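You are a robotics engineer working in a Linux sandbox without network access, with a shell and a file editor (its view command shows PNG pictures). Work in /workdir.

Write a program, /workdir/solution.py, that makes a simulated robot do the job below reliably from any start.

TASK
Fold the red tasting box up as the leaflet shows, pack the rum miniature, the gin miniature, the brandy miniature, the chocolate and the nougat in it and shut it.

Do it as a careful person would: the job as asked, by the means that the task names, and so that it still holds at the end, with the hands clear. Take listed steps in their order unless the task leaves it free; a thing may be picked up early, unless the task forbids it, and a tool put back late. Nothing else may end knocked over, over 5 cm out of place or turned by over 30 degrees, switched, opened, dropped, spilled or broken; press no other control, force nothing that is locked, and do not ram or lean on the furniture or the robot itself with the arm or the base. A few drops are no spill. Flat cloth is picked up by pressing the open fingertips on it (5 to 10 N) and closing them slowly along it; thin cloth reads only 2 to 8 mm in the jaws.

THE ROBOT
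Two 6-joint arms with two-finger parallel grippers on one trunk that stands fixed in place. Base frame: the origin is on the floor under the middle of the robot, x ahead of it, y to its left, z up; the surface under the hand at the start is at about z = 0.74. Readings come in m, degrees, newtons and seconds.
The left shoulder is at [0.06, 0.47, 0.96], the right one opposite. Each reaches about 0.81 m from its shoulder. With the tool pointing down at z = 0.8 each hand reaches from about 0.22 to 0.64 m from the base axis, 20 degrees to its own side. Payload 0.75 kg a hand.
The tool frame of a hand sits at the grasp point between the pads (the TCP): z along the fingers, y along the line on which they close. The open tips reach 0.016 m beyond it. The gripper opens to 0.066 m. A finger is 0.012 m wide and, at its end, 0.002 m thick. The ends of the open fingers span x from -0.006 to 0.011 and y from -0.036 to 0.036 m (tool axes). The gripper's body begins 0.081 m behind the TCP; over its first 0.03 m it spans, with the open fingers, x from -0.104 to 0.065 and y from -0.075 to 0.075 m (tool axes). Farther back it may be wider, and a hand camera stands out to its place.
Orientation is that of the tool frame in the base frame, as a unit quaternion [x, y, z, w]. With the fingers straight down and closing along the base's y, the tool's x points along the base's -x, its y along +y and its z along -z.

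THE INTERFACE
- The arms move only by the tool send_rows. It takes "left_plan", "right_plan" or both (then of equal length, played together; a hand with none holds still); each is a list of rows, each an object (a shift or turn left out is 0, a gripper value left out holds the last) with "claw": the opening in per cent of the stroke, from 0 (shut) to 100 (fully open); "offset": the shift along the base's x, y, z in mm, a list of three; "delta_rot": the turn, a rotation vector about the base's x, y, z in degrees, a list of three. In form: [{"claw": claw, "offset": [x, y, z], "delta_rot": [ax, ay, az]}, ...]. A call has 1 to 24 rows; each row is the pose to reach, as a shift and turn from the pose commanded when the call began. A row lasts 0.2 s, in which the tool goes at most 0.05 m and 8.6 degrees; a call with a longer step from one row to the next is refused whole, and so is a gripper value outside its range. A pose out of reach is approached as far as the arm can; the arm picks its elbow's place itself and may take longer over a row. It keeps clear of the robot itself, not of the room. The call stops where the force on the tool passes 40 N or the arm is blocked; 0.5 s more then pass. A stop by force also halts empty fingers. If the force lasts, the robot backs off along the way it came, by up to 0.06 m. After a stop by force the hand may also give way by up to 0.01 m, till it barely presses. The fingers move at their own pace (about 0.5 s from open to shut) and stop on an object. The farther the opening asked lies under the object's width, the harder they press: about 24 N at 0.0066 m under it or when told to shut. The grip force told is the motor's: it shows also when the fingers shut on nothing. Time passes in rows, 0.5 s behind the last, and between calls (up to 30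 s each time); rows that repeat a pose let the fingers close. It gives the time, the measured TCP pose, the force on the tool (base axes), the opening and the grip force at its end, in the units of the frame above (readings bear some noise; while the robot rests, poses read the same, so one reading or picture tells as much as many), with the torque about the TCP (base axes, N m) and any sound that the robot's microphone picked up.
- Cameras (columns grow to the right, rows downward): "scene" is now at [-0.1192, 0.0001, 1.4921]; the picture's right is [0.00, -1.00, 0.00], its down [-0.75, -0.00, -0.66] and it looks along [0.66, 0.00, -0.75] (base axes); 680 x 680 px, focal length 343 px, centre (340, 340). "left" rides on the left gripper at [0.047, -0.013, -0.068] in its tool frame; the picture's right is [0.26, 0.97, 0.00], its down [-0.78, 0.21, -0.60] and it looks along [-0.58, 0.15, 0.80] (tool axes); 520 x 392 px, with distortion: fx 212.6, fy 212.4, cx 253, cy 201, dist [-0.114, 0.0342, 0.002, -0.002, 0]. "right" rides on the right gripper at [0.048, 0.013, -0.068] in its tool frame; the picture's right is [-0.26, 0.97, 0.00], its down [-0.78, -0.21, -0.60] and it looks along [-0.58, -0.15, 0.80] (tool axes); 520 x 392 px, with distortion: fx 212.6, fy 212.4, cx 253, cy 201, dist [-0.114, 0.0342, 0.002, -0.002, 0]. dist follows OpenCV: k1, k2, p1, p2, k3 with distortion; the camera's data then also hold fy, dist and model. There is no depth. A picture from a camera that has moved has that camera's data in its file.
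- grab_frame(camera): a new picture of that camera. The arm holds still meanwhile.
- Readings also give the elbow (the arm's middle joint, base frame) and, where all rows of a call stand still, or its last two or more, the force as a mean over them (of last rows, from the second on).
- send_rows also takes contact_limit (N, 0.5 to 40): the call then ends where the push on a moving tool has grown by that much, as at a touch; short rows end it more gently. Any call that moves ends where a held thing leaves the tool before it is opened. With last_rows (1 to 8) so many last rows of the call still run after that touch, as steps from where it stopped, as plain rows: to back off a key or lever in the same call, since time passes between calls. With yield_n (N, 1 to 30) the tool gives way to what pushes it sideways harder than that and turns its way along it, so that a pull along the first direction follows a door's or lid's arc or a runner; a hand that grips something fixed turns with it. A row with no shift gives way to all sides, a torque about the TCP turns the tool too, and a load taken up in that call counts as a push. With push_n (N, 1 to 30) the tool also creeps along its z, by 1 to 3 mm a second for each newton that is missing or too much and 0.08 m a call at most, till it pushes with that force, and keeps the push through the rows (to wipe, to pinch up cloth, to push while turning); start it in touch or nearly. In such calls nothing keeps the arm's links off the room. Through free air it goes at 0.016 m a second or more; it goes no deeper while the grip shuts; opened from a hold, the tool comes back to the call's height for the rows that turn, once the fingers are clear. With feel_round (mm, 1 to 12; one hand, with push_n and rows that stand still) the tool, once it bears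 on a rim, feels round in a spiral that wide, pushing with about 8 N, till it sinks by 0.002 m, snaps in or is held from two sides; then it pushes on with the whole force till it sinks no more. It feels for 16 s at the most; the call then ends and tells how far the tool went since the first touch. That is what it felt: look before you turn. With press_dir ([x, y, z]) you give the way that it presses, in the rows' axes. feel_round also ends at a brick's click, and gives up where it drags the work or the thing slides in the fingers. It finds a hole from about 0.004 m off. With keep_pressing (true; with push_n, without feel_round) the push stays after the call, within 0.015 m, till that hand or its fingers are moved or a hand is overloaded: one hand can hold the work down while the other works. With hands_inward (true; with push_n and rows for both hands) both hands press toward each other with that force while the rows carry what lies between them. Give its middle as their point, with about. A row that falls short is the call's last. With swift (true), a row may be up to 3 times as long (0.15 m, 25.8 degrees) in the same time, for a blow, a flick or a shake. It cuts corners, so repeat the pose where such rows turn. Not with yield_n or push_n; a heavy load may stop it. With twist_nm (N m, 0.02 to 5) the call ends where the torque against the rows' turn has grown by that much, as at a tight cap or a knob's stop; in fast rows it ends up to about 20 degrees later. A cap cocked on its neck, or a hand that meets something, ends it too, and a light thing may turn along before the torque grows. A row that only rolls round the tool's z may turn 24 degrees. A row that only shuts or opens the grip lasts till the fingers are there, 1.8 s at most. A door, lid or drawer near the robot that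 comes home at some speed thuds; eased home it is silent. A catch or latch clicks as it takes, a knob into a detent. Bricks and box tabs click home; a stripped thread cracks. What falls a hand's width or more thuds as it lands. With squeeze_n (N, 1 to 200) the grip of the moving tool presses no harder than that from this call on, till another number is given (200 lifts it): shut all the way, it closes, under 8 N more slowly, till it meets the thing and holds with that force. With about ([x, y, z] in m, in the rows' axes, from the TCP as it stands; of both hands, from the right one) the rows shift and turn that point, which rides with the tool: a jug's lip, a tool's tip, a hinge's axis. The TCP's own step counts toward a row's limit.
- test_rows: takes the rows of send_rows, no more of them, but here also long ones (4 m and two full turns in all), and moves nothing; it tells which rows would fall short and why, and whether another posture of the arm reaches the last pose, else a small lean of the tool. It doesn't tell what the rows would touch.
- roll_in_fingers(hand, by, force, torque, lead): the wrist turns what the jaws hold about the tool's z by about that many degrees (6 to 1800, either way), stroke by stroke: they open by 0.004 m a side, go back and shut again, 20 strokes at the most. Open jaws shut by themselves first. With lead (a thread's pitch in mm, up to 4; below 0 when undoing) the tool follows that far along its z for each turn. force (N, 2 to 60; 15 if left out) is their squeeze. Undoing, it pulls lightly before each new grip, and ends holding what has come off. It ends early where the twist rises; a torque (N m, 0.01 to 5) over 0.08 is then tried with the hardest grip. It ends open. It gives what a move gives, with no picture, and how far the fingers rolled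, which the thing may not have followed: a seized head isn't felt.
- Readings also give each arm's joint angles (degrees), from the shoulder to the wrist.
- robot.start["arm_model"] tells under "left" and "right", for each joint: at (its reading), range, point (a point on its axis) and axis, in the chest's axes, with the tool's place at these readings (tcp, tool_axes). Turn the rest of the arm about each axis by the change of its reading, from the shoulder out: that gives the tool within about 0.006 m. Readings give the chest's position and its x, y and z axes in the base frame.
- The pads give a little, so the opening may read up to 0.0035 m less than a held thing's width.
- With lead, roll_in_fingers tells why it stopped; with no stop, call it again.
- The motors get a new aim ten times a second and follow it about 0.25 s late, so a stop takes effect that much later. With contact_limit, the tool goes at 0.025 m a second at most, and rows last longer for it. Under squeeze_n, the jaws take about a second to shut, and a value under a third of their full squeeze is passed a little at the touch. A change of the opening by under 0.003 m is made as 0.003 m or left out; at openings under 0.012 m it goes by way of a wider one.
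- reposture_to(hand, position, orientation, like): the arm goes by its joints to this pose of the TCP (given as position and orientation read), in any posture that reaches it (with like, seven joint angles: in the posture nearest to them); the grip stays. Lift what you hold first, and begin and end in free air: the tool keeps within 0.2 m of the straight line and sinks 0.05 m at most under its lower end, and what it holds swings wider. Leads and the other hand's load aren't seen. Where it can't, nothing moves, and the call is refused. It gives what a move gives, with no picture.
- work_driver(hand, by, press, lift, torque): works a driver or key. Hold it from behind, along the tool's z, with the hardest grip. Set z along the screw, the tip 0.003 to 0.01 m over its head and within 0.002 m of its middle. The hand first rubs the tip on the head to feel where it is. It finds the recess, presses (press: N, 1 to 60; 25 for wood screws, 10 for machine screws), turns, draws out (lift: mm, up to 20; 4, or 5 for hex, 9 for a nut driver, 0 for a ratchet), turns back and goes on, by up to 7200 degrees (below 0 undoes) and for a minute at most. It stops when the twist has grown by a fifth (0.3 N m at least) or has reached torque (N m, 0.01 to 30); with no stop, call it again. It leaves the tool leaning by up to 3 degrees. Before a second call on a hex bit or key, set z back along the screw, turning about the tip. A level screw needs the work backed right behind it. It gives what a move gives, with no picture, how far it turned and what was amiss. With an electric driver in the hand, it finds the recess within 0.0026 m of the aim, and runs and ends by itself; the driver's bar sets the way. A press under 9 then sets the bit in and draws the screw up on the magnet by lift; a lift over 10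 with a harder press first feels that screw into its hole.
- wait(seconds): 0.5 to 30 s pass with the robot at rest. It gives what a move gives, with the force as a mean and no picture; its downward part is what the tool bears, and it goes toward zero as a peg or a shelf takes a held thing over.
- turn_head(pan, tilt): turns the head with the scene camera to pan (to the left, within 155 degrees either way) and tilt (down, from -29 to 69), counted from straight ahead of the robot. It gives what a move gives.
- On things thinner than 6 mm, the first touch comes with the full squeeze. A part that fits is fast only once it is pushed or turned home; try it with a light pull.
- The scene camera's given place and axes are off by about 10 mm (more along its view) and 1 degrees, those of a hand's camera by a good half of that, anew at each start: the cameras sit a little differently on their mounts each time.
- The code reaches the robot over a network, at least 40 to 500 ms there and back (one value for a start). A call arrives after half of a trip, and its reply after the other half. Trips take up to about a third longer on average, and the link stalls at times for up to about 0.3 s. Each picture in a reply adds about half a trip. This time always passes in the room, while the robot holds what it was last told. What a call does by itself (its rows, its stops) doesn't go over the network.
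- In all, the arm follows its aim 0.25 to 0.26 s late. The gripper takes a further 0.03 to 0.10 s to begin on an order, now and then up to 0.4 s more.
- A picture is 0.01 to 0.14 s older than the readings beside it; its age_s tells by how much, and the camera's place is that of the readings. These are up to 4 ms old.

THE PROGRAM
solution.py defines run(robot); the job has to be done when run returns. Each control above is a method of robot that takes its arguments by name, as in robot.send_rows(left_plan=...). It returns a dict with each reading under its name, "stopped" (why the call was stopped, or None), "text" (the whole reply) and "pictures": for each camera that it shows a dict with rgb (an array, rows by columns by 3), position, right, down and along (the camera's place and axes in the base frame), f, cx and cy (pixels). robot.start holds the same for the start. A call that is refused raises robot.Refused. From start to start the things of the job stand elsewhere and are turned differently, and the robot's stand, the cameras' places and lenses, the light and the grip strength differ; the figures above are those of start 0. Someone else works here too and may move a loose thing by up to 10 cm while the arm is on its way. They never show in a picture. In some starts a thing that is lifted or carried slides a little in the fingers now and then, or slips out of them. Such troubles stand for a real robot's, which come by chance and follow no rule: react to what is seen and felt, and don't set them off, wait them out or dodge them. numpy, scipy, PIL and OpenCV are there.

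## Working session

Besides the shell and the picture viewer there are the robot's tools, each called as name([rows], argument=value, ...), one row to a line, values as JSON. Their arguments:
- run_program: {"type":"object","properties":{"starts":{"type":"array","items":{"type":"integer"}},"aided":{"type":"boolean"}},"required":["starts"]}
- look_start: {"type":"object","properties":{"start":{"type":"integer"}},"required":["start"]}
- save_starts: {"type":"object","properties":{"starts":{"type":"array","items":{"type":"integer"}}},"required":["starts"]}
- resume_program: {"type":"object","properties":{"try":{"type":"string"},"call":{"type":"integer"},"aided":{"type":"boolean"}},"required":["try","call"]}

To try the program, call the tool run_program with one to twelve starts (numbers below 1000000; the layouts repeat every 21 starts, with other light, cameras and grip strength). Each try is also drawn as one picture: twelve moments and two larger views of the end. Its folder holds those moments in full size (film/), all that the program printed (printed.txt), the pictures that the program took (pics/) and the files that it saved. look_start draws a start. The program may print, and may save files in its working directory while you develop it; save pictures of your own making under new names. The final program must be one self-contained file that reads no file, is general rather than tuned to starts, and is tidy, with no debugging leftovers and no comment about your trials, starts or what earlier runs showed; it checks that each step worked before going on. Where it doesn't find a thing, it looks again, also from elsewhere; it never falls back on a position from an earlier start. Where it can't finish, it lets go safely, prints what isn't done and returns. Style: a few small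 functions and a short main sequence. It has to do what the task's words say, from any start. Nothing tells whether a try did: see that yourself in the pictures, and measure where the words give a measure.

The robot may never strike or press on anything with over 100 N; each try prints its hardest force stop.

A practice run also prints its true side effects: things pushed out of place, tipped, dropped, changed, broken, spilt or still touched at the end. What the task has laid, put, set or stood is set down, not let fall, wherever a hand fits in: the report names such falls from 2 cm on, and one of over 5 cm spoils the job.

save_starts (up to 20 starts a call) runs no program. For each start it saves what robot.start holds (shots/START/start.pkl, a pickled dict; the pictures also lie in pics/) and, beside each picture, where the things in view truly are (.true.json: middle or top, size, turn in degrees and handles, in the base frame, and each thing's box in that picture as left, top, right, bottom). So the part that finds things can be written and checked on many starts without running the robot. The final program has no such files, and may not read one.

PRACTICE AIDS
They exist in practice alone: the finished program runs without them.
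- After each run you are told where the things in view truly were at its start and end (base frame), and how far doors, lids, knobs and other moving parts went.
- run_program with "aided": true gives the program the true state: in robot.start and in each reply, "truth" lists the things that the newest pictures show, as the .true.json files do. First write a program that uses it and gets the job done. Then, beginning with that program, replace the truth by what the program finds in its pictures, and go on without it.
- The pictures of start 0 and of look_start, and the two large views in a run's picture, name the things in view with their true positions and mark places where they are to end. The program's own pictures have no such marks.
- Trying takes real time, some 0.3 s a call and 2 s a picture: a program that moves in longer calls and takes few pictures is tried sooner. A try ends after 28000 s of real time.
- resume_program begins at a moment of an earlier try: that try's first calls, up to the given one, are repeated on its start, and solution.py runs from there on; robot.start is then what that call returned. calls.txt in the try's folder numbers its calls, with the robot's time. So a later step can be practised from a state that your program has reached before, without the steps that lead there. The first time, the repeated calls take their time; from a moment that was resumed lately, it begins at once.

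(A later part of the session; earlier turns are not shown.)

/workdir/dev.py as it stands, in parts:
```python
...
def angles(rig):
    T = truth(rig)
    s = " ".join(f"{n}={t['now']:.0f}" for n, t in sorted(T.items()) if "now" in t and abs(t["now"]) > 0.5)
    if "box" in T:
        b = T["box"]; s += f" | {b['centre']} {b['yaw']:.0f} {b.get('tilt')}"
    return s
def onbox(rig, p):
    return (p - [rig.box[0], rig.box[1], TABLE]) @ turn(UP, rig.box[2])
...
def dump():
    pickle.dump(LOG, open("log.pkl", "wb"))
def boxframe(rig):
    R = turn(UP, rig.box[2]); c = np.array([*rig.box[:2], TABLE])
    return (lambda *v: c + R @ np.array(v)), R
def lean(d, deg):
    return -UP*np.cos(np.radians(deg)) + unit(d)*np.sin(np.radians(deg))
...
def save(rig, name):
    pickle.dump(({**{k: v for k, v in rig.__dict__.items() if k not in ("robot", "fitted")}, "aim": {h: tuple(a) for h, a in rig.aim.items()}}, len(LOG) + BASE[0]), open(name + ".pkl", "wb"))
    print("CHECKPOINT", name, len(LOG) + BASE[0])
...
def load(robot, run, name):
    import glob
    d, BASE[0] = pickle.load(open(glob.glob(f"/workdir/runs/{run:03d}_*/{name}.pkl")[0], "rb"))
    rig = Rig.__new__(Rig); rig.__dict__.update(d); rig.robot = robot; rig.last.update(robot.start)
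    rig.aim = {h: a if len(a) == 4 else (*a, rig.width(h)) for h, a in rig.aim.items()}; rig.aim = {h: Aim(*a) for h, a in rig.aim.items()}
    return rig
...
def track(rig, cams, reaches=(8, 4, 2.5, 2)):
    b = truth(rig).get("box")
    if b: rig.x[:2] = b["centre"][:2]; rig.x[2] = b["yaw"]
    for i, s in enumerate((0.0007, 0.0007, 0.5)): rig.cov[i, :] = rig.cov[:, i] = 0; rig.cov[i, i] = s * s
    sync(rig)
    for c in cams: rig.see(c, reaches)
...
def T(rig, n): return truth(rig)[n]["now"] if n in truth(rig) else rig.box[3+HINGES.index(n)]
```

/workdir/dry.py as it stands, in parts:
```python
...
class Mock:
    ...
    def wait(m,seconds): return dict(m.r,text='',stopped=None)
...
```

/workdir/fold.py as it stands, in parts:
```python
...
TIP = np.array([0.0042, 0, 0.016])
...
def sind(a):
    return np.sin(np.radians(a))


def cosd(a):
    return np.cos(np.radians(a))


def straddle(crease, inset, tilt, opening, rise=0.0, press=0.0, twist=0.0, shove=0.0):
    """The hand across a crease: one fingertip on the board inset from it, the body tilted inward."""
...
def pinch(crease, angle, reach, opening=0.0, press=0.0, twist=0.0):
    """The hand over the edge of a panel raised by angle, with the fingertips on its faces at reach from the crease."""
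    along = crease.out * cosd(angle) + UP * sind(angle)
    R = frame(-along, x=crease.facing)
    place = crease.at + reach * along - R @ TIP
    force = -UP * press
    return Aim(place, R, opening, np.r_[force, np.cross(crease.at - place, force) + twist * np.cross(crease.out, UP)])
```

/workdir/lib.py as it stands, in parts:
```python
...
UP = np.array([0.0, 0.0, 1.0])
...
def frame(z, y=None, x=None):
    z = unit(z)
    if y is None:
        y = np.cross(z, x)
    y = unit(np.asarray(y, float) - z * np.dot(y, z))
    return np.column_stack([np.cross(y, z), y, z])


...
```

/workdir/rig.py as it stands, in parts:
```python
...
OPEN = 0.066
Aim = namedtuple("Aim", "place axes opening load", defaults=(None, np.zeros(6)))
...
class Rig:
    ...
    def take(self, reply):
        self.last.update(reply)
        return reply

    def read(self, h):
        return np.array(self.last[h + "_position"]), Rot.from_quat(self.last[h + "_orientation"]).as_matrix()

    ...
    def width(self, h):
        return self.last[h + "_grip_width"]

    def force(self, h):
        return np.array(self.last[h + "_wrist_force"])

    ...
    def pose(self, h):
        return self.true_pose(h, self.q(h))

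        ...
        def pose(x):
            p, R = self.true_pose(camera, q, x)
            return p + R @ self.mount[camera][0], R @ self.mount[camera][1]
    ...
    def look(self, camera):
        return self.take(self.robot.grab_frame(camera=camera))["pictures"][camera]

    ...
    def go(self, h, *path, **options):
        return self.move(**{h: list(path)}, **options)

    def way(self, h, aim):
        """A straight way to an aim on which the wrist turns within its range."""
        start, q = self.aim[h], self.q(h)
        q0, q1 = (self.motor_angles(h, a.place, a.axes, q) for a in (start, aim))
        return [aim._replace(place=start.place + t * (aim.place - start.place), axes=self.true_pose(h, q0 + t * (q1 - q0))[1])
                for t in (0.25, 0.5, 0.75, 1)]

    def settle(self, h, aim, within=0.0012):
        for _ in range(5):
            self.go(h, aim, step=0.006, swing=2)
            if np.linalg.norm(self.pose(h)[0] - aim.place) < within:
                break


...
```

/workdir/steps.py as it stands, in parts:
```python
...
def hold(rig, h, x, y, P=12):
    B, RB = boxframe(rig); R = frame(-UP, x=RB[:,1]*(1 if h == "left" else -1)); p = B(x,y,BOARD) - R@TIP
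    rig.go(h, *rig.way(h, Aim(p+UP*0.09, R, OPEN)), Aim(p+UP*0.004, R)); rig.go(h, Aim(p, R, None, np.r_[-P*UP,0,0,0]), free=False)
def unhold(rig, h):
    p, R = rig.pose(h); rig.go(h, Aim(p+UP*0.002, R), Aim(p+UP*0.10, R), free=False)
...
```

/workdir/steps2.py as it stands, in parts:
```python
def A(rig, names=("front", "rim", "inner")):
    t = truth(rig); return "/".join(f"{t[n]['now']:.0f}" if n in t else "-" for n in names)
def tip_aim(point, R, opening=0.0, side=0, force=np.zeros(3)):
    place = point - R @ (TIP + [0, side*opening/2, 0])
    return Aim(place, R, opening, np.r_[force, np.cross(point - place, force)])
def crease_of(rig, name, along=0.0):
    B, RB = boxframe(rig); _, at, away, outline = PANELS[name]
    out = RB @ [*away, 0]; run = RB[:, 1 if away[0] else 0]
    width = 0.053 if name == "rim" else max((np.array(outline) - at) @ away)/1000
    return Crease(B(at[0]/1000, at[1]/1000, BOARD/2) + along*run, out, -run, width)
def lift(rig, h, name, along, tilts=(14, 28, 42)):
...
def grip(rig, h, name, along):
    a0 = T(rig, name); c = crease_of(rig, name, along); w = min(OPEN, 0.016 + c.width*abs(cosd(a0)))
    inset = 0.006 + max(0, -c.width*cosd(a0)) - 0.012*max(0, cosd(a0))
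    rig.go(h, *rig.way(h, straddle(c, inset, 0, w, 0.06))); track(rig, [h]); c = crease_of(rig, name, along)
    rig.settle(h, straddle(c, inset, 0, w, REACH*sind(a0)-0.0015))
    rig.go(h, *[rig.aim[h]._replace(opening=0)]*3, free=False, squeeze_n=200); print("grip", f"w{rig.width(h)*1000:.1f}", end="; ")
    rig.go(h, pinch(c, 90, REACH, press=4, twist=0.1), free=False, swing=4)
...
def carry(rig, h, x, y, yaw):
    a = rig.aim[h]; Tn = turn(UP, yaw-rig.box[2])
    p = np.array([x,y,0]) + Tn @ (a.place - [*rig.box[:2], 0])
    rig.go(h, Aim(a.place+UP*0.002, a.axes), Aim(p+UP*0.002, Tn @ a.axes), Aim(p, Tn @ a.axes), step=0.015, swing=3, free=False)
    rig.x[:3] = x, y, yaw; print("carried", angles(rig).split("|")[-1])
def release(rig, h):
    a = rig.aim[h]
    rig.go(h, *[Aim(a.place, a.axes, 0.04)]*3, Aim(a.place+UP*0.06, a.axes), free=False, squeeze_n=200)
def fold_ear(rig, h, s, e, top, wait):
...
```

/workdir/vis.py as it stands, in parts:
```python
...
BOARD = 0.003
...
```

```bash
cd /workdir
cat > steps3.py <<'EOF'
def sweep(rig, h, name, along, peak, hold, verbose=True):
    a0 = T(rig, name); c = crease_of(rig, name, along); t0 = 25
    edge = c.width*(cosd(a0) + sind(a0)*sind(t0)/cosd(t0))
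    D = min(c.width + 0.005, OPEN/cosd(t0) - edge - 0.009)
    rig.go(h, *rig.way(h, straddle(c, D, 0, OPEN, 0.06))); track(rig, [h]); c = crease_of(rig, name, along)
    rig.go(h, straddle(c, D, t0, OPEN, 0.03)); rig.settle(h, straddle(c, D, t0, OPEN, 0.004))
    def at(angle, r):
        u, z = D + r*cosd(angle) + BOARD/2*sind(angle), r*sind(angle) - BOARD/2*(cosd(angle) + 1)
        t = np.degrees(np.arctan2(z, u + 0.0024))
        return straddle(c, D, t, u/cosd(t), press=24, twist=0.25)
    r = 0.62*D
    a = straddle(c, D, t0, OPEN, press=24); rig.go(h, a, a, free=False, squeeze_n=200)
    for part in ([straddle(c, D, 30, 0.05, press=24, twist=0.2)], [at(120, 0.66*D)], [at(140, r)], [at(peak, r)]):
        rig.go(h, *part, free=False, swing=2.5, step=0.002); print(A(rig, [name]), f"w{rig.width(h)*1000:.0f}/{part[-1].opening*1000:.0f}", f"g{rig.last[h+'_grasp_force']:.0f}", rig.force(h)[2], end="; ")
    rig.take(rig.robot.wait(seconds=hold)); print(f"D={D*1000:.0f} held", A(rig, [name]), end="; ")
    rig.go(h, at(140, r), straddle(c, D, 30, 0.045, press=24, twist=0.1), straddle(c, D, t0, OPEN, press=20), straddle(c, D, t0, OPEN, 0.003), straddle(c, D, t0, OPEN, 0.06), free=False, swing=4, step=0.006); print("->", A(rig, [name]), angles(rig).split("|")[-1])
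def front(rig, h, g):
    B, RB = boxframe(rig); X, Y = RB[:,0], RB[:,1]
    R = frame(lean(-Y, 30), y=X); R = R if R[:,0]@Y < 0 else frame(lean(-Y, 30), y=-X)
    p = B(0, 0.015, BOARD)
    rig.go(g, *rig.way(g, tip_aim(p+UP*0.09, R, 0.04)), tip_aim(p+UP*0.004, R, 0.04)); rig.go(g, tip_aim(p, R, 0.04, 0, -14*UP), free=False)
    track(rig, []); B, RB = boxframe(rig); X, Y = RB[:,0], RB[:,1]
    P = lambda u, z: B(0, -0.0765+u/1000, BOARD/2+z/1000)
    def W(u, z, l, w=0, f=(0, 0)):
        R = frame(lean(Y, l), x=-X); return tip_aim(P(u, z), R, w/1000, np.sign(R[:,1]@Y), f[0]*Y+f[1]*UP)
    def tell(): p, R = rig.pose(h); print(np.round(onbox(rig, p + R@(TIP + [0, np.sign(R[:,1]@Y)*rig.width(h)/2, 0]))*1000 + [0,76.5,-1.5])[1:], rig.force(h), f"w{rig.width(h)*1000:.0f}", A(rig), A(rig, ["fore+", "fore-", "side+", "side-"]), angles(rig).split("|")[-1])
    rig.go(h, W(-115, 50, 42), W(-115, 8, 42)); rig.settle(h, W(-110, 3, 42))
    for part in ([W(-90, 3, 42), W(-78, 22, 42, 0, (2, 2)), W(-65, 42, 42, 0, (3, 2)), W(-37, 63, 42, 0, (4, 2)), W(-5, 72, 40, 0, (5, 0)), W(10, 71, 38, 0, (9, -3))], [W(22, 63, 34, 0, (8, -8))], [W(30, 52, 30, 0, (2, -12))]):
        rig.go(h, *part, step=0.01, free=False); tell()
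    save(rig, "f")
    for part in ([W(31, 50, 22, 45, (0, -12))], [W(30, 32, 18, 42, (-2, -10))], None, [W(24, 20, 10, 32, (0, -8))], [W(16, 13, 3, 20, (0, -6))], [W(9, 10, 0, 11, (0, -4))]):
        if not part: unhold(rig, g); rig.go(g, Aim(rig.aim[g].place + 0.1*Y + 0.02*UP, rig.aim[g].axes)); continue
        ok = rig.go(h, *part, step=0.004, free=False); tell()
        if not ok: return
    a = rig.aim[h]; rig.go(h, *[a._replace(opening=0)]*3, free=False); tell(); save(rig, "g")
    rig.go(h, W(9, 6, 0, 11, (0, -20))._replace(opening=0), free=False); tell()
    rig.go(h, a._replace(opening=0), free=False)
EOF
cat > e25.py <<'EOF'
def run(robot):
    rig = load(robot, 34, "a"); track(rig, []); h = "right"
    sweep(rig, h, "side+", -0.03, 152, 8)
    grip(rig, h, "side+", -0.03); carry(rig, h, 0.39, -0.07, 0); release(rig, h)
    sweep(rig, h, "side-", -0.02, 152, 8)
    grip(rig, h, "side-", -0.02); carry(rig, h, 0.345, -0.02, 0); release(rig, h); save(rig, "a")
    if min(T(rig, "side+"), T(rig, "side-")) < 86: return
    hold(rig, "left", 0, 0.2); track(rig, ["left"])
    fold_ear(rig, "right", 1, -1, 150, 2)
    fold_ear(rig, "right", -1, -1, 150, 2)
    unhold(rig, "left")
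    hold(rig, "right", 0, -0.15)
    fold_ear(rig, "left", 1, 1, 150, 3)
    fold_ear(rig, "left", -1, 1, 150, 3)
    unhold(rig, "right"); rig.go("left", Aim(np.array([0.33, 0.2, 0.92]), rig.aim["left"].axes)); track(rig, ["scene"]); save(rig, "b")
    for k in range(3):
        if T(rig, "rim") + T(rig, "inner") > 14: break
        lift(rig, "right", "rim", 0, (14, 28, 38))
    front(rig, "right", "left"); rig.look("scene"); rig.look("left")
    release(rig, "right"); print(angles(rig)); track(rig, ["scene", "left", "right"]); save(rig, "c"); dump()
EOF
./mk steps.py steps2.py steps3.py e25.py
```

```text
(no output)
```

resume_program(try="034_start8", call=107, aided=true)

```text
start 8: the program ran to its end; ended at 310 s after 48 calls; force stops 0; side effects: none; picture: runs/037_start8/film.png
truly, at the start (base frame, m): red tasting box middle [0.461, -0.058, 0.741], turned 7.0 degrees; rum miniature middle [0.403, -0.472, 0.75], turned -166.0 degrees; red tasting box inside top [0.46, -0.056, 0.743], turned 7.0 degrees; gin miniature middle [0.594, -0.274, 0.75], turned -63.0 degrees; brandy miniature middle [0.32, -0.268, 0.75], turned 177.0 degrees; chocolate middle [0.566, 0.335, 0.749], turned 4.0 degrees; nougat middle [0.46, 0.41, 0.749], turned 108.0 degrees; red tasting box left front ear middle [0.348, -0.175, 0.741], turned to -0.0 degrees (shut 90.0, open 0.0); red tasting box left back ear middle [0.324, 0.026, 0.741], turned to 0.0 degrees (shut 90.0, open 0.0); red tasting box left lid wing middle [0.322, 0.126, 0.741], turned to 0.0 degrees (shut 90.0, open 0.0); red tasting box inner wall middle [0.479, -0.212, 0.741], turned to -0.0 degrees (shut 90.0, open 0.0); red tasting box wall top middle [0.476, -0.185, 0.741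], turned to -0.0 degrees (shut 90.0, open 0.0); red tasting box back wall middle [0.449, 0.042, 0.741], turned to -0.0 degrees (shut 90.0, open 0.0); red tasting box lid middle [0.437, 0.137, 0.741], turned to 0.0 degrees (shut 90.0, open 0.0); red tasting box front wall middle [0.473, -0.158, 0.741], turned to -0.0 degrees (shut 90.0, open 0.0); red tasting box left side middle [0.336, -0.073, 0.741], turned to 0.0 degrees (shut 90.0, open 0.0)
truly, at the end (base frame, m): red tasting box middle [0.343, -0.018, 0.742], turned 0.0 degrees; rum miniature middle [0.403, -0.472, 0.75], turned -166.0 degrees; red tasting box inside top [0.343, -0.016, 0.743], turned 0.0 degrees; gin miniature middle [0.594, -0.274, 0.75], turned -63.0 degrees; brandy miniature middle [0.287, -0.292, 0.75], turned -122.0 degrees; chocolate middle [0.566, 0.335, 0.749], turned 4.0 degrees; nougat middle [0.46, 0.41, 0.749], turned 108.0 degrees; red tasting box left side middle [0.238, -0.018, 0.765], turned to 81.1 degrees (shut 90.0, open 0.0); red tasting box left front ear middle [0.238, -0.121, 0.765], turned to -1.0 degrees (shut 90.0, open 0.0); red tasting box left back ear middle [0.237, 0.082, 0.765], turned to -1.0 degrees (shut 90.0, open 0.0); red tasting box front wall middle [0.344, -0.118, 0.742], turned to 0.4 degrees (shut 90.0, open 0.0); red tasting box wall top middle [0.344, -0.146, 0.742], turned to -0.0 degrees (shut 90.0, open 0.0); red tasting box back wall middle [0.343, 0.083, 0.742], turned to -0.2 degrees (shut 90.0, open 0.0); red tasting box inner wall middle [0.345, -0.173, 0.742], turned to -0.0 degrees (shut 90.0, open 0.0); red tasting box right side middle [0.448, -0.017, 0.766], turned to 81.9 degrees (shut 90.0, open 0.0); red tasting box right front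 ear middle [0.449, -0.119, 0.765], turned to -0.2 degrees (shut 90.0, open 0.0)
truly, parts that move: red tasting box left front ear turns from 90 (shut) to 0 (open) degrees: -0 at the start, -3.4 to -0 on the way, -1 at the end; red tasting box left back ear turns from 90 (shut) to 0 (open) degrees: 0 at the start, -3.4 to 0 on the way, -1 at the end; red tasting box left lid wing turns from 90 (shut) to 0 (open) degrees: 0 at the start, 0 to 0 on the way, 0 at the end; red tasting box inner wall turns from 90 (shut) to 0 (open) degrees: -0 at the start, -0 to -0 on the way, -0 at the end; red tasting box wall top turns from 90 (shut) to 0 (open) degrees: -0 at the start, -0 to -0 on the way, -0 at the end; red tasting box back wall turns from 90 (shut) to 0 (open) degrees: -0 at the start, -1 to -0 on the way, -0.2 at the end; red tasting box lid turns from 90 (shut) to 0 (open) degrees: 0 at the start, 0 to 0 on the way, 0 at the end; red tasting box front wall turns from 90 (shut) to 0 (open) degrees: -0 at the start, -0 to 0.9 on the way, 0.4 at the end
92 w52/50 g0 15.2; 124 w29/30 g0 14.9; 136 w23/23 g3 17.6; 138 w20/19 g5 22.1; D=35 held 138; -> 82  [0.341, -0.019, 0.742] 0 0
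grip w2.0; carried  [0.392, -0.066, 0.749] 0 3
88 w50/50 g0 27.4; 119 w27/29 g0 26.8; 134 w21/22 g1 15.1; 136 w20/18 g4 17.1; D=33 held 136; -> 81  [0.394, -0.065, 0.742] 0 0
grip w2.0; carried  [0.343, -0.018, 0.743] 0 1
CHECKPOINT a 155
```

```bash
cd /workdir
cat > steps4.py <<'EOF'
def front(rig, h, g):
    B, RB = boxframe(rig); X, Y = RB[:,0], RB[:,1]
    R = frame(lean(-Y, 30), y=X); R = R if R[:,0]@Y < 0 else frame(lean(-Y, 30), y=-X)
    p = B(0, 0.015, BOARD)
    rig.go(g, *rig.way(g, tip_aim(p+UP*0.09, R, 0.04)), tip_aim(p+UP*0.004, R, 0.04)); rig.go(g, tip_aim(p, R, 0.04, 0, -14*UP), free=False)
    track(rig, []); B, RB = boxframe(rig); X, Y = RB[:,0], RB[:,1]
    P = lambda u, z: B(0, -0.0765+u/1000, BOARD/2+z/1000)
    def W(u, z, l, w=0, f=(0, 0)):
        R = frame(lean(Y, l), x=-X); return tip_aim(P(u, z), R, w/1000, np.sign(R[:,1]@Y), f[0]*Y+f[1]*UP)
    def tell(): p, R = rig.pose(h); print(np.round(onbox(rig, p + R@(TIP + [0, np.sign(R[:,1]@Y)*rig.width(h)/2, 0]))*1000 + [0,76.5,-1.5])[1:], rig.force(h), f"w{rig.width(h)*1000:.0f}", A(rig), A(rig, ["fore+", "fore-", "side+", "side-"]), angles(rig).split("|")[-1])
    rig.go(h, W(-115, 50, 42), W(-115, 8, 42)); rig.settle(h, W(-110, 3, 42))
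    for part in ([W(-90, 3, 42), W(-80, 22, 42, 0, (2, 2)), W(-69, 42, 42, 0, (3, 2)), W(-40, 68, 42, 0, (4, 2)), W(-5, 79, 40, 0, (5, 0)), W(14, 77, 38, 0, (6, -3))], [W(26, 66, 34, 0, (4, -6))], [W(27, 56, 30, 0, (-1, -9))]):
        rig.go(h, *part, step=0.01, free=False); tell()
    save(rig, "f")
    for part in ([W(28, 50, 22, 42, (-2, -10))], [W(26, 34, 18, 38, (-4, -8))], None, [W(21, 22, 10, 28, (0, -8))], [W(15, 14, 3, 19, (0, -6))], [W(9, 11, 0, 11, (0, -4))]):
        if not part: unhold(rig, g); rig.go(g, Aim(rig.aim[g].place + 0.1*Y + 0.02*UP, rig.aim[g].axes)); continue
        ok = rig.go(h, *part, step=0.004, free=False); tell()
        if not ok: return
    a = rig.aim[h]; rig.go(h, *[a._replace(opening=0)]*3, free=False); tell(); save(rig, "g")
    rig.go(h, W(9, 6, 0, 11, (0, -20))._replace(opening=0), free=False); tell()
    rig.go(h, a._replace(opening=0), free=False)
EOF
cat > e26.py <<'EOF'
def run(robot):
    rig = load(robot, 36, "b"); track(rig, []); h = "right"
    for k in range(3):
        if T(rig, "rim") + T(rig, "inner") > 14: break
        lift(rig, "right", "rim", 0, (14, 28, 38))
    save(rig, "a")
    front(rig, "right", "left"); rig.look("scene"); rig.look("left")
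    release(rig, "right"); print(angles(rig)); track(rig, ["scene", "left", "right"]); save(rig, "c"); dump()
EOF
./mk steps.py steps2.py steps3.py steps4.py e26.py
```

```text
(no output)
```

resume_program(try="036_start8", call=189, aided=true)

```text
start 8: the program ran to its end; ended at 493 s after 47 calls; force stops 1, the hardest at 40 N; side effects: none; picture: runs/038_start8/film.png
truly, at the start (base frame, m): red tasting box middle [0.461, -0.058, 0.741], turned 7.0 degrees; rum miniature middle [0.403, -0.472, 0.75], turned -166.0 degrees; red tasting box inside top [0.46, -0.056, 0.743], turned 7.0 degrees; gin miniature middle [0.594, -0.274, 0.75], turned -63.0 degrees; brandy miniature middle [0.32, -0.268, 0.75], turned 177.0 degrees; chocolate middle [0.566, 0.335, 0.749], turned 4.0 degrees; nougat middle [0.46, 0.41, 0.749], turned 108.0 degrees; red tasting box left front ear middle [0.348, -0.175, 0.741], turned to -0.0 degrees (shut 90.0, open 0.0); red tasting box left back ear middle [0.324, 0.026, 0.741], turned to 0.0 degrees (shut 90.0, open 0.0); red tasting box left lid wing middle [0.322, 0.126, 0.741], turned to 0.0 degrees (shut 90.0, open 0.0); red tasting box inner wall middle [0.479, -0.212, 0.741], turned to -0.0 degrees (shut 90.0, open 0.0); red tasting box wall top middle [0.476, -0.185, 0.741], turned to -0.0 degrees (shut 90.0, open 0.0); red tasting box back wall middle [0.449, 0.042, 0.741], turned to -0.0 degrees (shut 90.0, open 0.0); red tasting box lid middle [0.437, 0.137, 0.741], turned to 0.0 degrees (shut 90.0, open 0.0); red tasting box front wall middle [0.473, -0.158, 0.741], turned to -0.0 degrees (shut 90.0, open 0.0); red tasting box left side middle [0.336, -0.073, 0.741], turned to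 0.0 degrees (shut 90.0, open 0.0)
truly, at the end (base frame, m): red tasting box middle [0.372, 0.056, 0.742], turned 2.0 degrees; rum miniature middle [0.403, -0.472, 0.75], turned -166.0 degrees; red tasting box inside top [0.372, 0.057, 0.743], turned 2.0 degrees; gin miniature middle [0.594, -0.274, 0.75], turned -63.0 degrees; brandy miniature middle [0.287, -0.292, 0.75], turned -122.0 degrees; chocolate middle [0.566, 0.335, 0.749], turned 4.0 degrees; nougat middle [0.46, 0.41, 0.749], turned 108.0 degrees; red tasting box inner wall middle [0.376, -0.063, 0.794], turned to 64.1 degrees (shut 90.0, open 0.0); red tasting box wall top middle [0.376, -0.065, 0.769], turned to 4.0 degrees (shut 90.0, open 0.0); red tasting box front wall middle [0.375, -0.042, 0.754], turned to 32.2 degrees (shut 90.0, open 0.0); red tasting box right front ear middle [0.451, -0.018, 0.769], turned to 84.4 degrees (shut 90.0, open 0.0); red tasting box left front ear middle [0.298, -0.023, 0.77], turned to 84.2 degrees (shut 90.0, open 0.0); red tasting box left back ear middle [0.291, 0.129, 0.769], turned to 84.3 degrees (shut 90.0, open 0.0); red tasting box back wall middle [0.369, 0.156, 0.742], turned to -0.1 degrees (shut 90.0, open 0.0); red tasting box right back ear middle [0.448, 0.133, 0.769], turned to 85.3 degrees (shut 90.0, open 0.0); red tasting box left side middle [0.267, 0.052, 0.765], turned to 81.1 degrees (shut 90.0, open 0.0)
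truly, parts that move: red tasting box left front ear turns from 90 (shut) to 0 (open) degrees: -0 at the start, -1.1 to 150.3 on the way, 84.2 at the end; red tasting box left back ear turns from 90 (shut) to 0 (open) degrees: 0 at the start, -1.2 to 149.5 on the way, 84.3 at the end; red tasting box left lid wing turns from 90 (shut) to 0 (open) degrees: 0 at the start, 0 to 0 on the way, 0 at the end; red tasting box inner wall turns from 90 (shut) to 0 (open) degrees: -0 at the start, -0 to 108.9 on the way, 64.1 at the end; red tasting box wall top turns from 90 (shut) to 0 (open) degrees: -0 at the start, -0.1 to 16.1 on the way, 4 at the end; red tasting box back wall turns from 90 (shut) to 0 (open) degrees: -0 at the start, -0.6 to 0.4 on the way, -0.1 at the end; red tasting box lid turns from 90 (shut) to 0 (open) degrees: 0 at the start, 0 to 1.3 on the way, -0 at the end; red tasting box front wall turns from 90 (shut) to 0 (open) degrees: -0 at the start, -2 to 70.4 on the way, 32.2 at the end
rim: w54 10/10; w48 16/17; w48 15/30; -> 1/11  [0.357, 0.018, 0.742] 0 0
rim: w50 6/22; w47 8/36; w46 8/46; -> 4/29  [0.356, 0.028, 0.742] 1 0
CHECKPOINT a 211
STOP None ['left hand out of reach, approached as far as the arm can: row 17 (row 17: the arm would meet the other arm; short by 0.008 m and 4.0 degrees)']
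[15. 80.] [-1.1 -5.3  4.2] w0 67/15/61 85/84/81/-  [0.364, 0.015, 0.741] 2 0
[24. 62.] [-0.9 -4.2  4. ] w0 68/16/84 85/85/81/-  [0.364, 0.015, 0.741] 2 0
[27. 56.] [-2.2 -2.2 10.8] w0 70/15/91 87/89/81/-  [0.364, 0.015, 0.741] 2 0
CHECKPOINT f 220
[50. 70.] [ 0.   8.9 17.7] w39 66/14/99 86/86/84/-  [0.364, 0.014, 0.741] 2 0
[48. 63.] [-7.  -0.2 27. ] w39 62/14/108 88/88/90/-  [0.364, 0.014, 0.741] 2 0
[38. 54.] [-9.6 -8.7 32.5] w26 62/13/108 92/92/91/91  [0.365, 0.015, 0.741] 2 0
[34. 50.] [-11.5 -11.9  34.3] w20 63/13/108 96/96/91/91  [0.366, 0.017, 0.741] 2 0
[28. 48.] [-9.8 -8.2 32.9] w11 64/13/108 100/100/91/91  [0.368, 0.019, 0.741] 2 0
[22. 47.] [-7.5 -8.3 31.2] w0 64/13/108 103/103/91/91  [0.37, 0.024, 0.741] 2 0
CHECKPOINT g 228
STOP stopped in row 4 (right hand): the force on the tool passed its limit at 40 N (the readings are from after the stop); the commanded pose is now the measured one []
[24. 48.] [2.5 1.9 2.1] w0 62/12/108 91/91/90/90  [0.37, 0.027, 0.741] 2 0
fore+=84 fore-=84 front=32 hind+=85 hind-=84 inner=64 rim=4 side-=81 | [0.372, 0.056, 0.742] 2 0
CHECKPOINT c 236
```

```bash
cd /workdir
cat > steps4.py <<'EOF'
def front(rig, h, g):
    def fr():
        B, RB = boxframe(rig); return B, RB[:,0], RB[:,1]
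    def W(u, z, l, w=0, f=(0, 0)):
        B, X, Y = fr(); R = frame(lean(Y, l), x=-X); return tip_aim(B(0, -0.0765+u/1000, BOARD/2+z/1000), R, w/1000, np.sign(R[:,1]@Y), f[0]*Y+f[1]*UP)
    def F(up, low, f=(0, 0)):
        d = np.subtract(up, low); return W(*up, np.degrees(np.arctan2(d[1], d[0])), np.hypot(*d), f)
    B, X, Y = fr()
    rig.go(h, W(-115, 70, 0), W(-115, 50, 45))
    R = frame(lean(-Y, 30), y=X); R = R if R[:,0]@Y < 0 else frame(lean(-Y, 30), y=-X)
    p = B(0, 0.015, BOARD)
    rig.go(g, *rig.way(g, tip_aim(p+UP*0.09, R, 0.04)), tip_aim(p+UP*0.004, R, 0.04)); rig.go(g, tip_aim(p, R, 0.04, 0, -14*UP), free=False)
    track(rig, []); B, X, Y = fr()
    def tell(): p, R = rig.pose(h); print(np.round(onbox(rig, p + R@(TIP + [0, np.sign(R[:,1]@Y)*rig.width(h)/2, 0]))*1000 + [0,76.5,-1.5])[1:], rig.force(h), f"w{rig.width(h)*1000:.0f} g{rig.last[h+'_grasp_force']:.0f}", A(rig), A(rig, ["fore+", "fore-", "side+", "side-"]), angles(rig).split("|")[-1])
    rig.go(h, W(-115, 8, 45)); rig.settle(h, W(-110, 3, 45))
    for part in ([W(-86, 3, 45), W(-81, 20, 54, 0, (2, 2)), W(-71, 42, 63, 0, (3, 2))], [W(-43, 70, 65, 10, (4, 2)), W(-12, 81, 65, 40, (5, 0))], [F((15, 79), (-4, 38), (6, -3))], [F((25, 69), (-4, 36), (4, -6))], [F((30, 55), (-4, 34), (0, -9))]):
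        rig.go(h, *part, step=0.01, free=False); tell()
    save(rig, "f")
    for part in ([F((29, 38), (-3, 28), (0, -10))], None, [F((22, 23), (-2, 20), (0, -10))], [F((15, 16), (-2, 15), (0, -6))], [F((9, 13), (-2, 13), (0, -4))]):
        if not part: unhold(rig, g); rig.go(g, Aim(rig.aim[g].place + 0.1*Y + 0.02*UP, rig.aim[g].axes)); continue
        ok = rig.go(h, *part, step=0.004, free=False); tell()
        if not ok: return
    a = rig.aim[h]; rig.go(h, *[a._replace(opening=0)]*3, free=False); tell(); save(rig, "g")
    rig.go(h, W(9, 8, 0, 11, (0, -20))._replace(opening=0), free=False); tell()
    rig.go(h, a._replace(opening=0), free=False)
EOF
cat > e27.py <<'EOF'
def run(robot):
    rig = load(robot, 38, "a"); track(rig, []); h = "right"
    front(rig, "right", "left"); rig.look("scene"); rig.look("left")
    release(rig, "right"); print(angles(rig)); track(rig, ["scene", "left", "right"]); save(rig, "c"); dump()
EOF
./mk steps.py steps2.py steps3.py steps4.py e27.py
```

```text
(no output)
```

resume_program(try="038_start8", call=211, aided=true)

```text
start 8: the program ran to its end; ended at 495 s after 29 calls; force stops 1, the hardest at 42 N; side effects: tasting box roll is still touched; tasting box inner is still touched; picture: runs/039_start8/film.png
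truly, at the start (base frame, m): red tasting box middle [0.461, -0.058, 0.741], turned 7.0 degrees; rum miniature middle [0.403, -0.472, 0.75], turned -166.0 degrees; red tasting box inside top [0.46, -0.056, 0.743], turned 7.0 degrees; gin miniature middle [0.594, -0.274, 0.75], turned -63.0 degrees; brandy miniature middle [0.32, -0.268, 0.75], turned 177.0 degrees; chocolate middle [0.566, 0.335, 0.749], turned 4.0 degrees; nougat middle [0.46, 0.41, 0.749], turned 108.0 degrees; red tasting box left front ear middle [0.348, -0.175, 0.741], turned to -0.0 degrees (shut 90.0, open 0.0); red tasting box left back ear middle [0.324, 0.026, 0.741], turned to 0.0 degrees (shut 90.0, open 0.0); red tasting box left lid wing middle [0.322, 0.126, 0.741], turned to 0.0 degrees (shut 90.0, open 0.0); red tasting box inner wall middle [0.479, -0.212, 0.741], turned to -0.0 degrees (shut 90.0, open 0.0); red tasting box wall top middle [0.476, -0.185, 0.741], turned to -0.0 degrees (shut 90.0, open 0.0); red tasting box back wall middle [0.449, 0.042, 0.741], turned to -0.0 degrees (shut 90.0, open 0.0); red tasting box lid middle [0.437, 0.137, 0.741], turned to 0.0 degrees (shut 90.0, open 0.0); red tasting box front wall middle [0.473, -0.158, 0.741], turned to -0.0 degrees (shut 90.0, open 0.0); red tasting box left side middle [0.336, -0.073, 0.741], turned to 0.0 degrees (shut 90.0, open 0.0)
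truly, at the end (base frame, m): red tasting box middle [0.368, -0.005, 0.759], turned 0.0 degrees; rum miniature middle [0.403, -0.472, 0.75], turned -166.0 degrees; red tasting box inside top [0.368, -0.003, 0.76], turned 0.0 degrees; gin miniature middle [0.594, -0.274, 0.75], turned -63.0 degrees; brandy miniature middle [0.287, -0.292, 0.75], turned -122.0 degrees; nougat middle [0.46, 0.41, 0.749], turned 108.0 degrees; red tasting box inner wall middle [0.368, -0.048, 0.829], turned to 60.5 degrees (shut 90.0, open 0.0); red tasting box wall top middle [0.368, -0.072, 0.822], turned to 11.7 degrees (shut 90.0, open 0.0); red tasting box front wall middle [0.368, -0.077, 0.795], turned to 89.7 degrees (shut 90.0, open 0.0); red tasting box right side middle [0.475, -0.002, 0.782], turned to 76.7 degrees (shut 90.0, open 0.0); red tasting box lid middle [0.369, 0.19, 0.743], turned to 3.9 degrees (shut 90.0, open 0.0); red tasting box left side middle [0.26, -0.001, 0.782], turned to 73.7 degrees (shut 90.0, open 0.0); red tasting box back wall middle [0.368, 0.095, 0.745], turned to 4.5 degrees (shut 90.0, open 0.0); red tasting box left back ear middle [0.286, 0.075, 0.777], turned to 84.5 degrees (shut 90.0, open 0.0); red tasting box right back ear middle [0.449, 0.074, 0.777], turned to 85.6 degrees (shut 90.0, open 0.0); red tasting box left lid wing middle [0.253, 0.193, 0.742], turned to 0.0 degrees (shut 90.0, open 0.0)
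truly, parts that move: red tasting box left front ear turns from 90 (shut) to 0 (open) degrees: -0 at the start, -0 to 121.8 on the way, 98.4 at the end; red tasting box left back ear turns from 90 (shut) to 0 (open) degrees: 0 at the start, 0 to 84.7 on the way, 84.5 at the end; red tasting box left lid wing turns from 90 (shut) to 0 (open) degrees: 0 at the start, 0 to 0 on the way, 0 at the end; red tasting box inner wall turns from 90 (shut) to 0 (open) degrees: -0 at the start, -0 to 60.9 on the way, 60.5 at the end; red tasting box wall top turns from 90 (shut) to 0 (open) degrees: -0 at the start, -0.2 to 16.1 on the way, 11.7 at the end; red tasting box back wall turns from 90 (shut) to 0 (open) degrees: -0 at the start, -0 to 4.5 on the way, 4.5 at the end; red tasting box lid turns from 90 (shut) to 0 (open) degrees: 0 at the start, 0 to 3.9 on the way, 3.9 at the end; red tasting box front wall turns from 90 (shut) to 0 (open) degrees: -0 at the start, -1.2 to 96.7 on the way, 89.7 at the end
[-72.  40.] [ 1.6 -1.2  0.3] w0 g22 12/8/40 -/83/82/81  [0.358, 0.024, 0.741] 1 0
[-18.  85.] [ -5.1 -12.5   9.9] w41 g3 49/10/45 84/83/82/-  [0.358, 0.024, 0.741] 1 0
[17. 97.] [-3.4 -8.9 17.5] w45 g1 92/-0/12 101/100/80/-  [0.358, 0.024, 0.741] 1 0
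[31. 90.] [-2.3 -4.1 13.2] w45 g5 92/4/24 103/102/80/-  [0.359, 0.024, 0.741] 1 0
[41. 80.] [-6.6 -6.1 26.6] w44 g28 93/9/36 106/105/80/-  [0.359, 0.024, 0.741] 1 0
CHECKPOINT f 225
[48. 69.] [-6.9 -6.3 31. ] w44 g28 95/13/44 123/119/80/-  [0.359, 0.024, 0.741] 1 0
[52. 62.] [-8.2 -5.6 33.7] w44 g28 96/15/50 131/122/78/75  [0.359, 0.024, 0.741] 1 0
[52. 59.] [-7.5 -5.3 33.2] w44 g28 97/15/53 130/121/77/74  [0.359, 0.024, 0.741] 1 0
[51. 57.] [-7.5 -3.5 31.1] w44 g28 95/15/58 118/111/77/74  [0.359, 0.024, 0.741] 1 0
[51. 57.] [-7.4 -3.7 32.1] w44 g28 95/15/58 118/111/77/74  [0.359, 0.024, 0.741] 1 0
CHECKPOINT g 232
STOP stopped in row 4 (right hand): the force on the tool passed its limit at 42 N (the readings are from after the stop); the commanded pose is now the measured one []
[52. 57.] [2.6 2.2 3.6] w44 g28 96/14/57 121/112/76/73  [0.359, 0.024, 0.741] 1 0
back=4 fore+=93 fore-=99 front=90 hind-=84 inner=61 lid=4 rim=12 side+=77 side-=74 | [0.368, -0.005, 0.758] 0 9
CHECKPOINT c 240
```

```bash
cd /workdir
cat > steps4.py <<'EOF'
def front(rig, h, g):
    def fr():
        B, RB = boxframe(rig); return B, RB[:,0], RB[:,1]
    def W(u, z, l, w=0, f=(0, 0), side=1):
        B, X, Y = fr(); R = frame(lean(Y, l), x=-X); return tip_aim(B(0, -0.0765+u/1000, BOARD/2+z/1000), R, w/1000, side*np.sign(R[:,1]@Y), f[0]*Y+f[1]*UP)
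    def H(u, z, l, w=60, f=(0, 0)): return W(u, z, l, w, f, -1)
    def F(up, low, f=(0, 0)):
        d = np.subtract(up, low); return W(*up, np.degrees(np.arctan2(d[1], d[0])), np.hypot(*d), f)
    B, X, Y = fr()
    rig.go(h, H(-125, 70, 0), H(-125, 40, 48))
    R = frame(lean(-Y, 30), y=X); R = R if R[:,0]@Y < 0 else frame(lean(-Y, 30), y=-X)
    p = B(0, 0.015, BOARD)
    rig.go(g, *rig.way(g, tip_aim(p+UP*0.09, R, 0.04)), tip_aim(p+UP*0.004, R, 0.04)); rig.go(g, tip_aim(p, R, 0.04, 0, -14*UP), free=False)
    track(rig, []); B, X, Y = fr()
    def tell():
        p, R = rig.pose(h); t = [np.round(onbox(rig, p + R@(TIP + [0, s*np.sign(R[:,1]@Y)*rig.width(h)/2, 0]))*1000 + [0,76.5,-1.5])[1:] for s in (1, -1)]
        print(*t, rig.force(h), f"g{rig.last[h+'_grasp_force']:.0f}", A(rig), A(rig, ["fore+", "fore-", "side+", "side-"]), angles(rig).split("|")[-1])
    rig.go(h, H(-120, 9, 48)); rig.settle(h, H(-112, 3, 48))
    for part in ([H(-70, 4, 48, 60, (2, 0))], [H(-58, 22, 52, 60, (3, 4)), H(-40, 40, 55, 60, (5, 4))], [H(-18, 46, 55, 60, (6, 1)), H(-3, 44, 55, 60, (6, 0))]):
        rig.go(h, *part, step=0.01, free=False); tell()
    rig.take(rig.robot.wait(seconds=3))
    rig.go(h, H(-25, 35, 55), H(-50, 20, 55), H(-105, 18, 55), H(-105, 20, 55, 0), H(-60, 22, 55, 0), step=0.015, free=False); tell(); save(rig, "e")
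    for part in ([H(-28, 28, 60, 0, (3, 2)), H(-12, 36, 65, 0, (6, 0))], [H(-12, 36, 65, 42, (6, 0))], [F((20, 72), (-4, 36), (5, -3))], [F((29, 55), (-4, 34), (2, -9))]):
        rig.go(h, *part, step=0.006, free=False); tell()
    save(rig, "f")
    for part in ([F((29, 38), (-3, 28), (0, -10))], None, [F((22, 23), (-2, 20), (0, -10))], [F((15, 16), (-2, 15), (0, -6))], [F((9, 13), (-2, 13), (0, -4))]):
        if not part: unhold(rig, g); rig.go(g, Aim(rig.aim[g].place + 0.1*Y + 0.02*UP, rig.aim[g].axes)); continue
        ok = rig.go(h, *part, step=0.004, free=False); tell()
        if not ok: return
    a = rig.aim[h]; rig.go(h, *[a._replace(opening=0)]*3, free=False); tell(); save(rig, "g")
    rig.go(h, W(9, 8, 0, 11, (0, -20))._replace(opening=0), free=False); tell()
    rig.go(h, a._replace(opening=0), free=False)
EOF
./mk steps.py steps2.py steps3.py steps4.py e27.py
```

```text
(no output)
```

resume_program(try="038_start8", call=211, aided=true)

```text
start 8: the program ran to its end; ended at 508 s after 33 calls; force stops 1, the hardest at 45 N; side effects: none; picture: runs/040_start8/film.png
truly, at the start (base frame, m): red tasting box middle [0.461, -0.058, 0.741], turned 7.0 degrees; rum miniature middle [0.403, -0.472, 0.75], turned -166.0 degrees; red tasting box inside top [0.46, -0.056, 0.743], turned 7.0 degrees; gin miniature middle [0.594, -0.274, 0.75], turned -63.0 degrees; brandy miniature middle [0.32, -0.268, 0.75], turned 177.0 degrees; chocolate middle [0.566, 0.335, 0.749], turned 4.0 degrees; nougat middle [0.46, 0.41, 0.749], turned 108.0 degrees; red tasting box left front ear middle [0.348, -0.175, 0.741], turned to -0.0 degrees (shut 90.0, open 0.0); red tasting box left back ear middle [0.324, 0.026, 0.741],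 turned to 0.0 degrees (shut 90.0, open 0.0); red tasting box left lid wing middle [0.322, 0.126, 0.741], turned to 0.0 degrees (shut 90.0, open 0.0); red tasting box inner wall middle [0.479, -0.212, 0.741], turned to -0.0 degrees (shut 90.0, open 0.0); red tasting box wall top middle [0.476, -0.185, 0.741], turned to -0.0 degrees (shut 90.0, open 0.0); red tasting box back wall middle [0.449, 0.042, 0.741], turned to -0.0 degrees (shut 90.0, open 0.0); red tasting box lid middle [0.437, 0.137, 0.741], turned to 0.0 degrees (shut 90.0, open 0.0); red tasting box front wall middle [0.473, -0.158, 0.741], turned to -0.0 degrees (shut 90.0, open 0.0); red tasting box left side middle [0.336, -0.073, 0.741], turned to 0.0 degrees (shut 90.0, open 0.0)
truly, at the end (base frame, m): red tasting box middle [0.362, 0.078, 0.742], turned 2.0 degrees; rum miniature middle [0.403, -0.472, 0.75], turned -166.0 degrees; red tasting box inside top [0.362, 0.08, 0.743], turned 2.0 degrees; gin miniature middle [0.594, -0.274, 0.75], turned -63.0 degrees; brandy miniature middle [0.287, -0.292, 0.75], turned -122.0 degrees; chocolate middle [0.566, 0.335, 0.749], turned 4.0 degrees; nougat middle [0.46, 0.41, 0.749], turned 108.0 degrees; red tasting box inner wall middle [0.367, -0.058, 0.784], turned to 29.2 degrees (shut 90.0, open 0.0); red tasting box wall top middle [0.367, -0.046, 0.76], turned to 17.5 degrees (shut 90.0, open 0.0); red tasting box front wall middle [0.366, -0.021, 0.75], turned to 19.9 degrees (shut 90.0, open 0.0); red tasting box right front ear middle [0.442, 0.005, 0.77], turned to 83.9 degrees (shut 90.0, open 0.0); red tasting box left front ear middle [0.287, -0.001, 0.771], turned to 83.7 degrees (shut 90.0, open 0.0); red tasting box right back ear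 middle [0.439, 0.156, 0.77], turned to 85.4 degrees (shut 90.0, open 0.0); red tasting box back wall middle [0.359, 0.179, 0.742], turned to -0.0 degrees (shut 90.0, open 0.0); red tasting box left back ear middle [0.28, 0.151, 0.77], turned to 84.4 degrees (shut 90.0, open 0.0); red tasting box right side middle [0.468, 0.082, 0.765], turned to 80.2 degrees (shut 90.0, open 0.0)
truly, parts that move: red tasting box left front ear turns from 90 (shut) to 0 (open) degrees: -0 at the start, -0 to 108.4 on the way, 83.7 at the end; red tasting box left back ear turns from 90 (shut) to 0 (open) degrees: 0 at the start, 0 to 84.5 on the way, 84.4 at the end; red tasting box left lid wing turns from 90 (shut) to 0 (open) degrees: 0 at the start, 0 to 0 on the way, 0 at the end; red tasting box inner wall turns from 90 (shut) to 0 (open) degrees: -0 at the start, -0 to 52.9 on the way, 29.2 at the end; red tasting box wall top turns from 90 (shut) to 0 (open) degrees: -0 at the start, -0 to 39.9 on the way, 17.5 at the end; red tasting box back wall turns from 90 (shut) to 0 (open) degrees: -0 at the start, -0.2 to 0.1 on the way, -0 at the end; red tasting box lid turns from 90 (shut) to 0 (open) degrees: 0 at the start, 0 to 0 on the way, -0 at the end; red tasting box front wall turns from 90 (shut) to 0 (open) degrees: -0 at the start, -0 to 93.7 on the way, 19.9 at the end
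[-30.  49.] [-70.   5.] [-2.8 -2.2  1.7] g0 0/4/29 84/83/82/-  [0.357, 0.025, 0.741] 1 0
[-7. 96.] [-40.  47.] [ 0.4 -5.2 -2.2] g1 44/9/38 84/83/82/-  [0.357, 0.025, 0.741] 1 0
[ 34. 105.] [ 2. 56.] [-4.6 -9.1  9.8] g0 93/6/29 107/106/80/-  [0.357, 0.025, 0.741] 1 0
[-85.  23.] [-87.  21.] [ -8.6 -24.   16.1] g28 -0/0/33 84/-/80/78  [0.363, 0.029, 0.741] 3 0
CHECKPOINT e 225
STOP stopped in row 5 (left hand): the force on the tool passed its limit at 45 N (the readings are from after the stop); the commanded pose is now the measured one []
[-79.  22.] [-80.  21.] [ 2.1  1.5 -1.7] g28 0/2/32 84/-/80/78  [0.366, 0.032, 0.741] 4 0
[ 9. 77.] [-8. 38.] [-3.  -2.6  2.2] g1 44/2/25 84/84/80/78  [0.361, 0.058, 0.742] 1 0
[22. 72.] [-2. 37.] [-0.7 -1.1 -2.6] g0 42/2/25 84/84/80/78  [0.361, 0.065, 0.742] 1 0
[22. 44.] [-11.  23.] [-3.5 -4.3  2. ] g0 26/2/25 84/84/80/78  [0.36, 0.068, 0.742] 1 0
CHECKPOINT f 229
[18. 23.] [-15.  15.] [-2.8 -3.4  1.4] g0 26/3/25 84/84/80/78  [0.361, 0.072, 0.742] 1 0
[12. 14.] [-12.  11.] [-3.5 -4.7  3.1] g1 19/7/38 84/84/80/78  [0.362, 0.078, 0.742] 1 0
[10. 14.] [-8. 13.] [-4.4 -5.4  3.3] g2 18/10/47 84/84/80/78  [0.362, 0.077, 0.742] 1 0
[ 7. 15.] [-4. 15.] [-4.5 -5.1  3.6] g3 19/12/51 84/84/80/78  [0.362, 0.076, 0.742] 1 0
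[ 4. 17.] [-1. 17.] [-4.2 -4.1  4. ] g28 19/20/53 84/84/80/78  [0.362, 0.077, 0.742] 2 0
CHECKPOINT g 236
[1. 1.] [-4.  1.] [ 1.2  1.9 15.4] g28 0/40/53 84/84/80/78  [0.362, 0.077, 0.742] 2 0
fore+=84 fore-=84 front=20 hind+=85 hind-=84 inner=29 rim=18 side+=80 | [0.362, 0.078, 0.742] 2 0
CHECKPOINT c 244
```

```bash
cd /workdir && python3 - <<'EOF'
s=open('steps4.py').read()
s=s.replace("H(-25, 35, 55), H(-50, 20, 55), H(-105, 18, 55), H(-105, 20, 55, 0), H(-60, 22, 55, 0), step=0.015","H(-50, 62, 55), H(-105, 80, 55), H(-115, 60, 55, 0), H(-100, 24, 55, 0), H(-60, 22, 55, 0), step=0.02")
s=s.replace("[H(-18, 46, 55, 60, (6, 1)), H(-3, 44, 55, 60, (6, 0))]","[H(-18, 48, 55, 60, (5, 1)), H(-5, 50, 55, 60, (5, 0))]")
open('steps4.py','w').write(s)
EOF
./mk steps.py steps2.py steps3.py steps4.py e27.py
```

```text
(no output)
```

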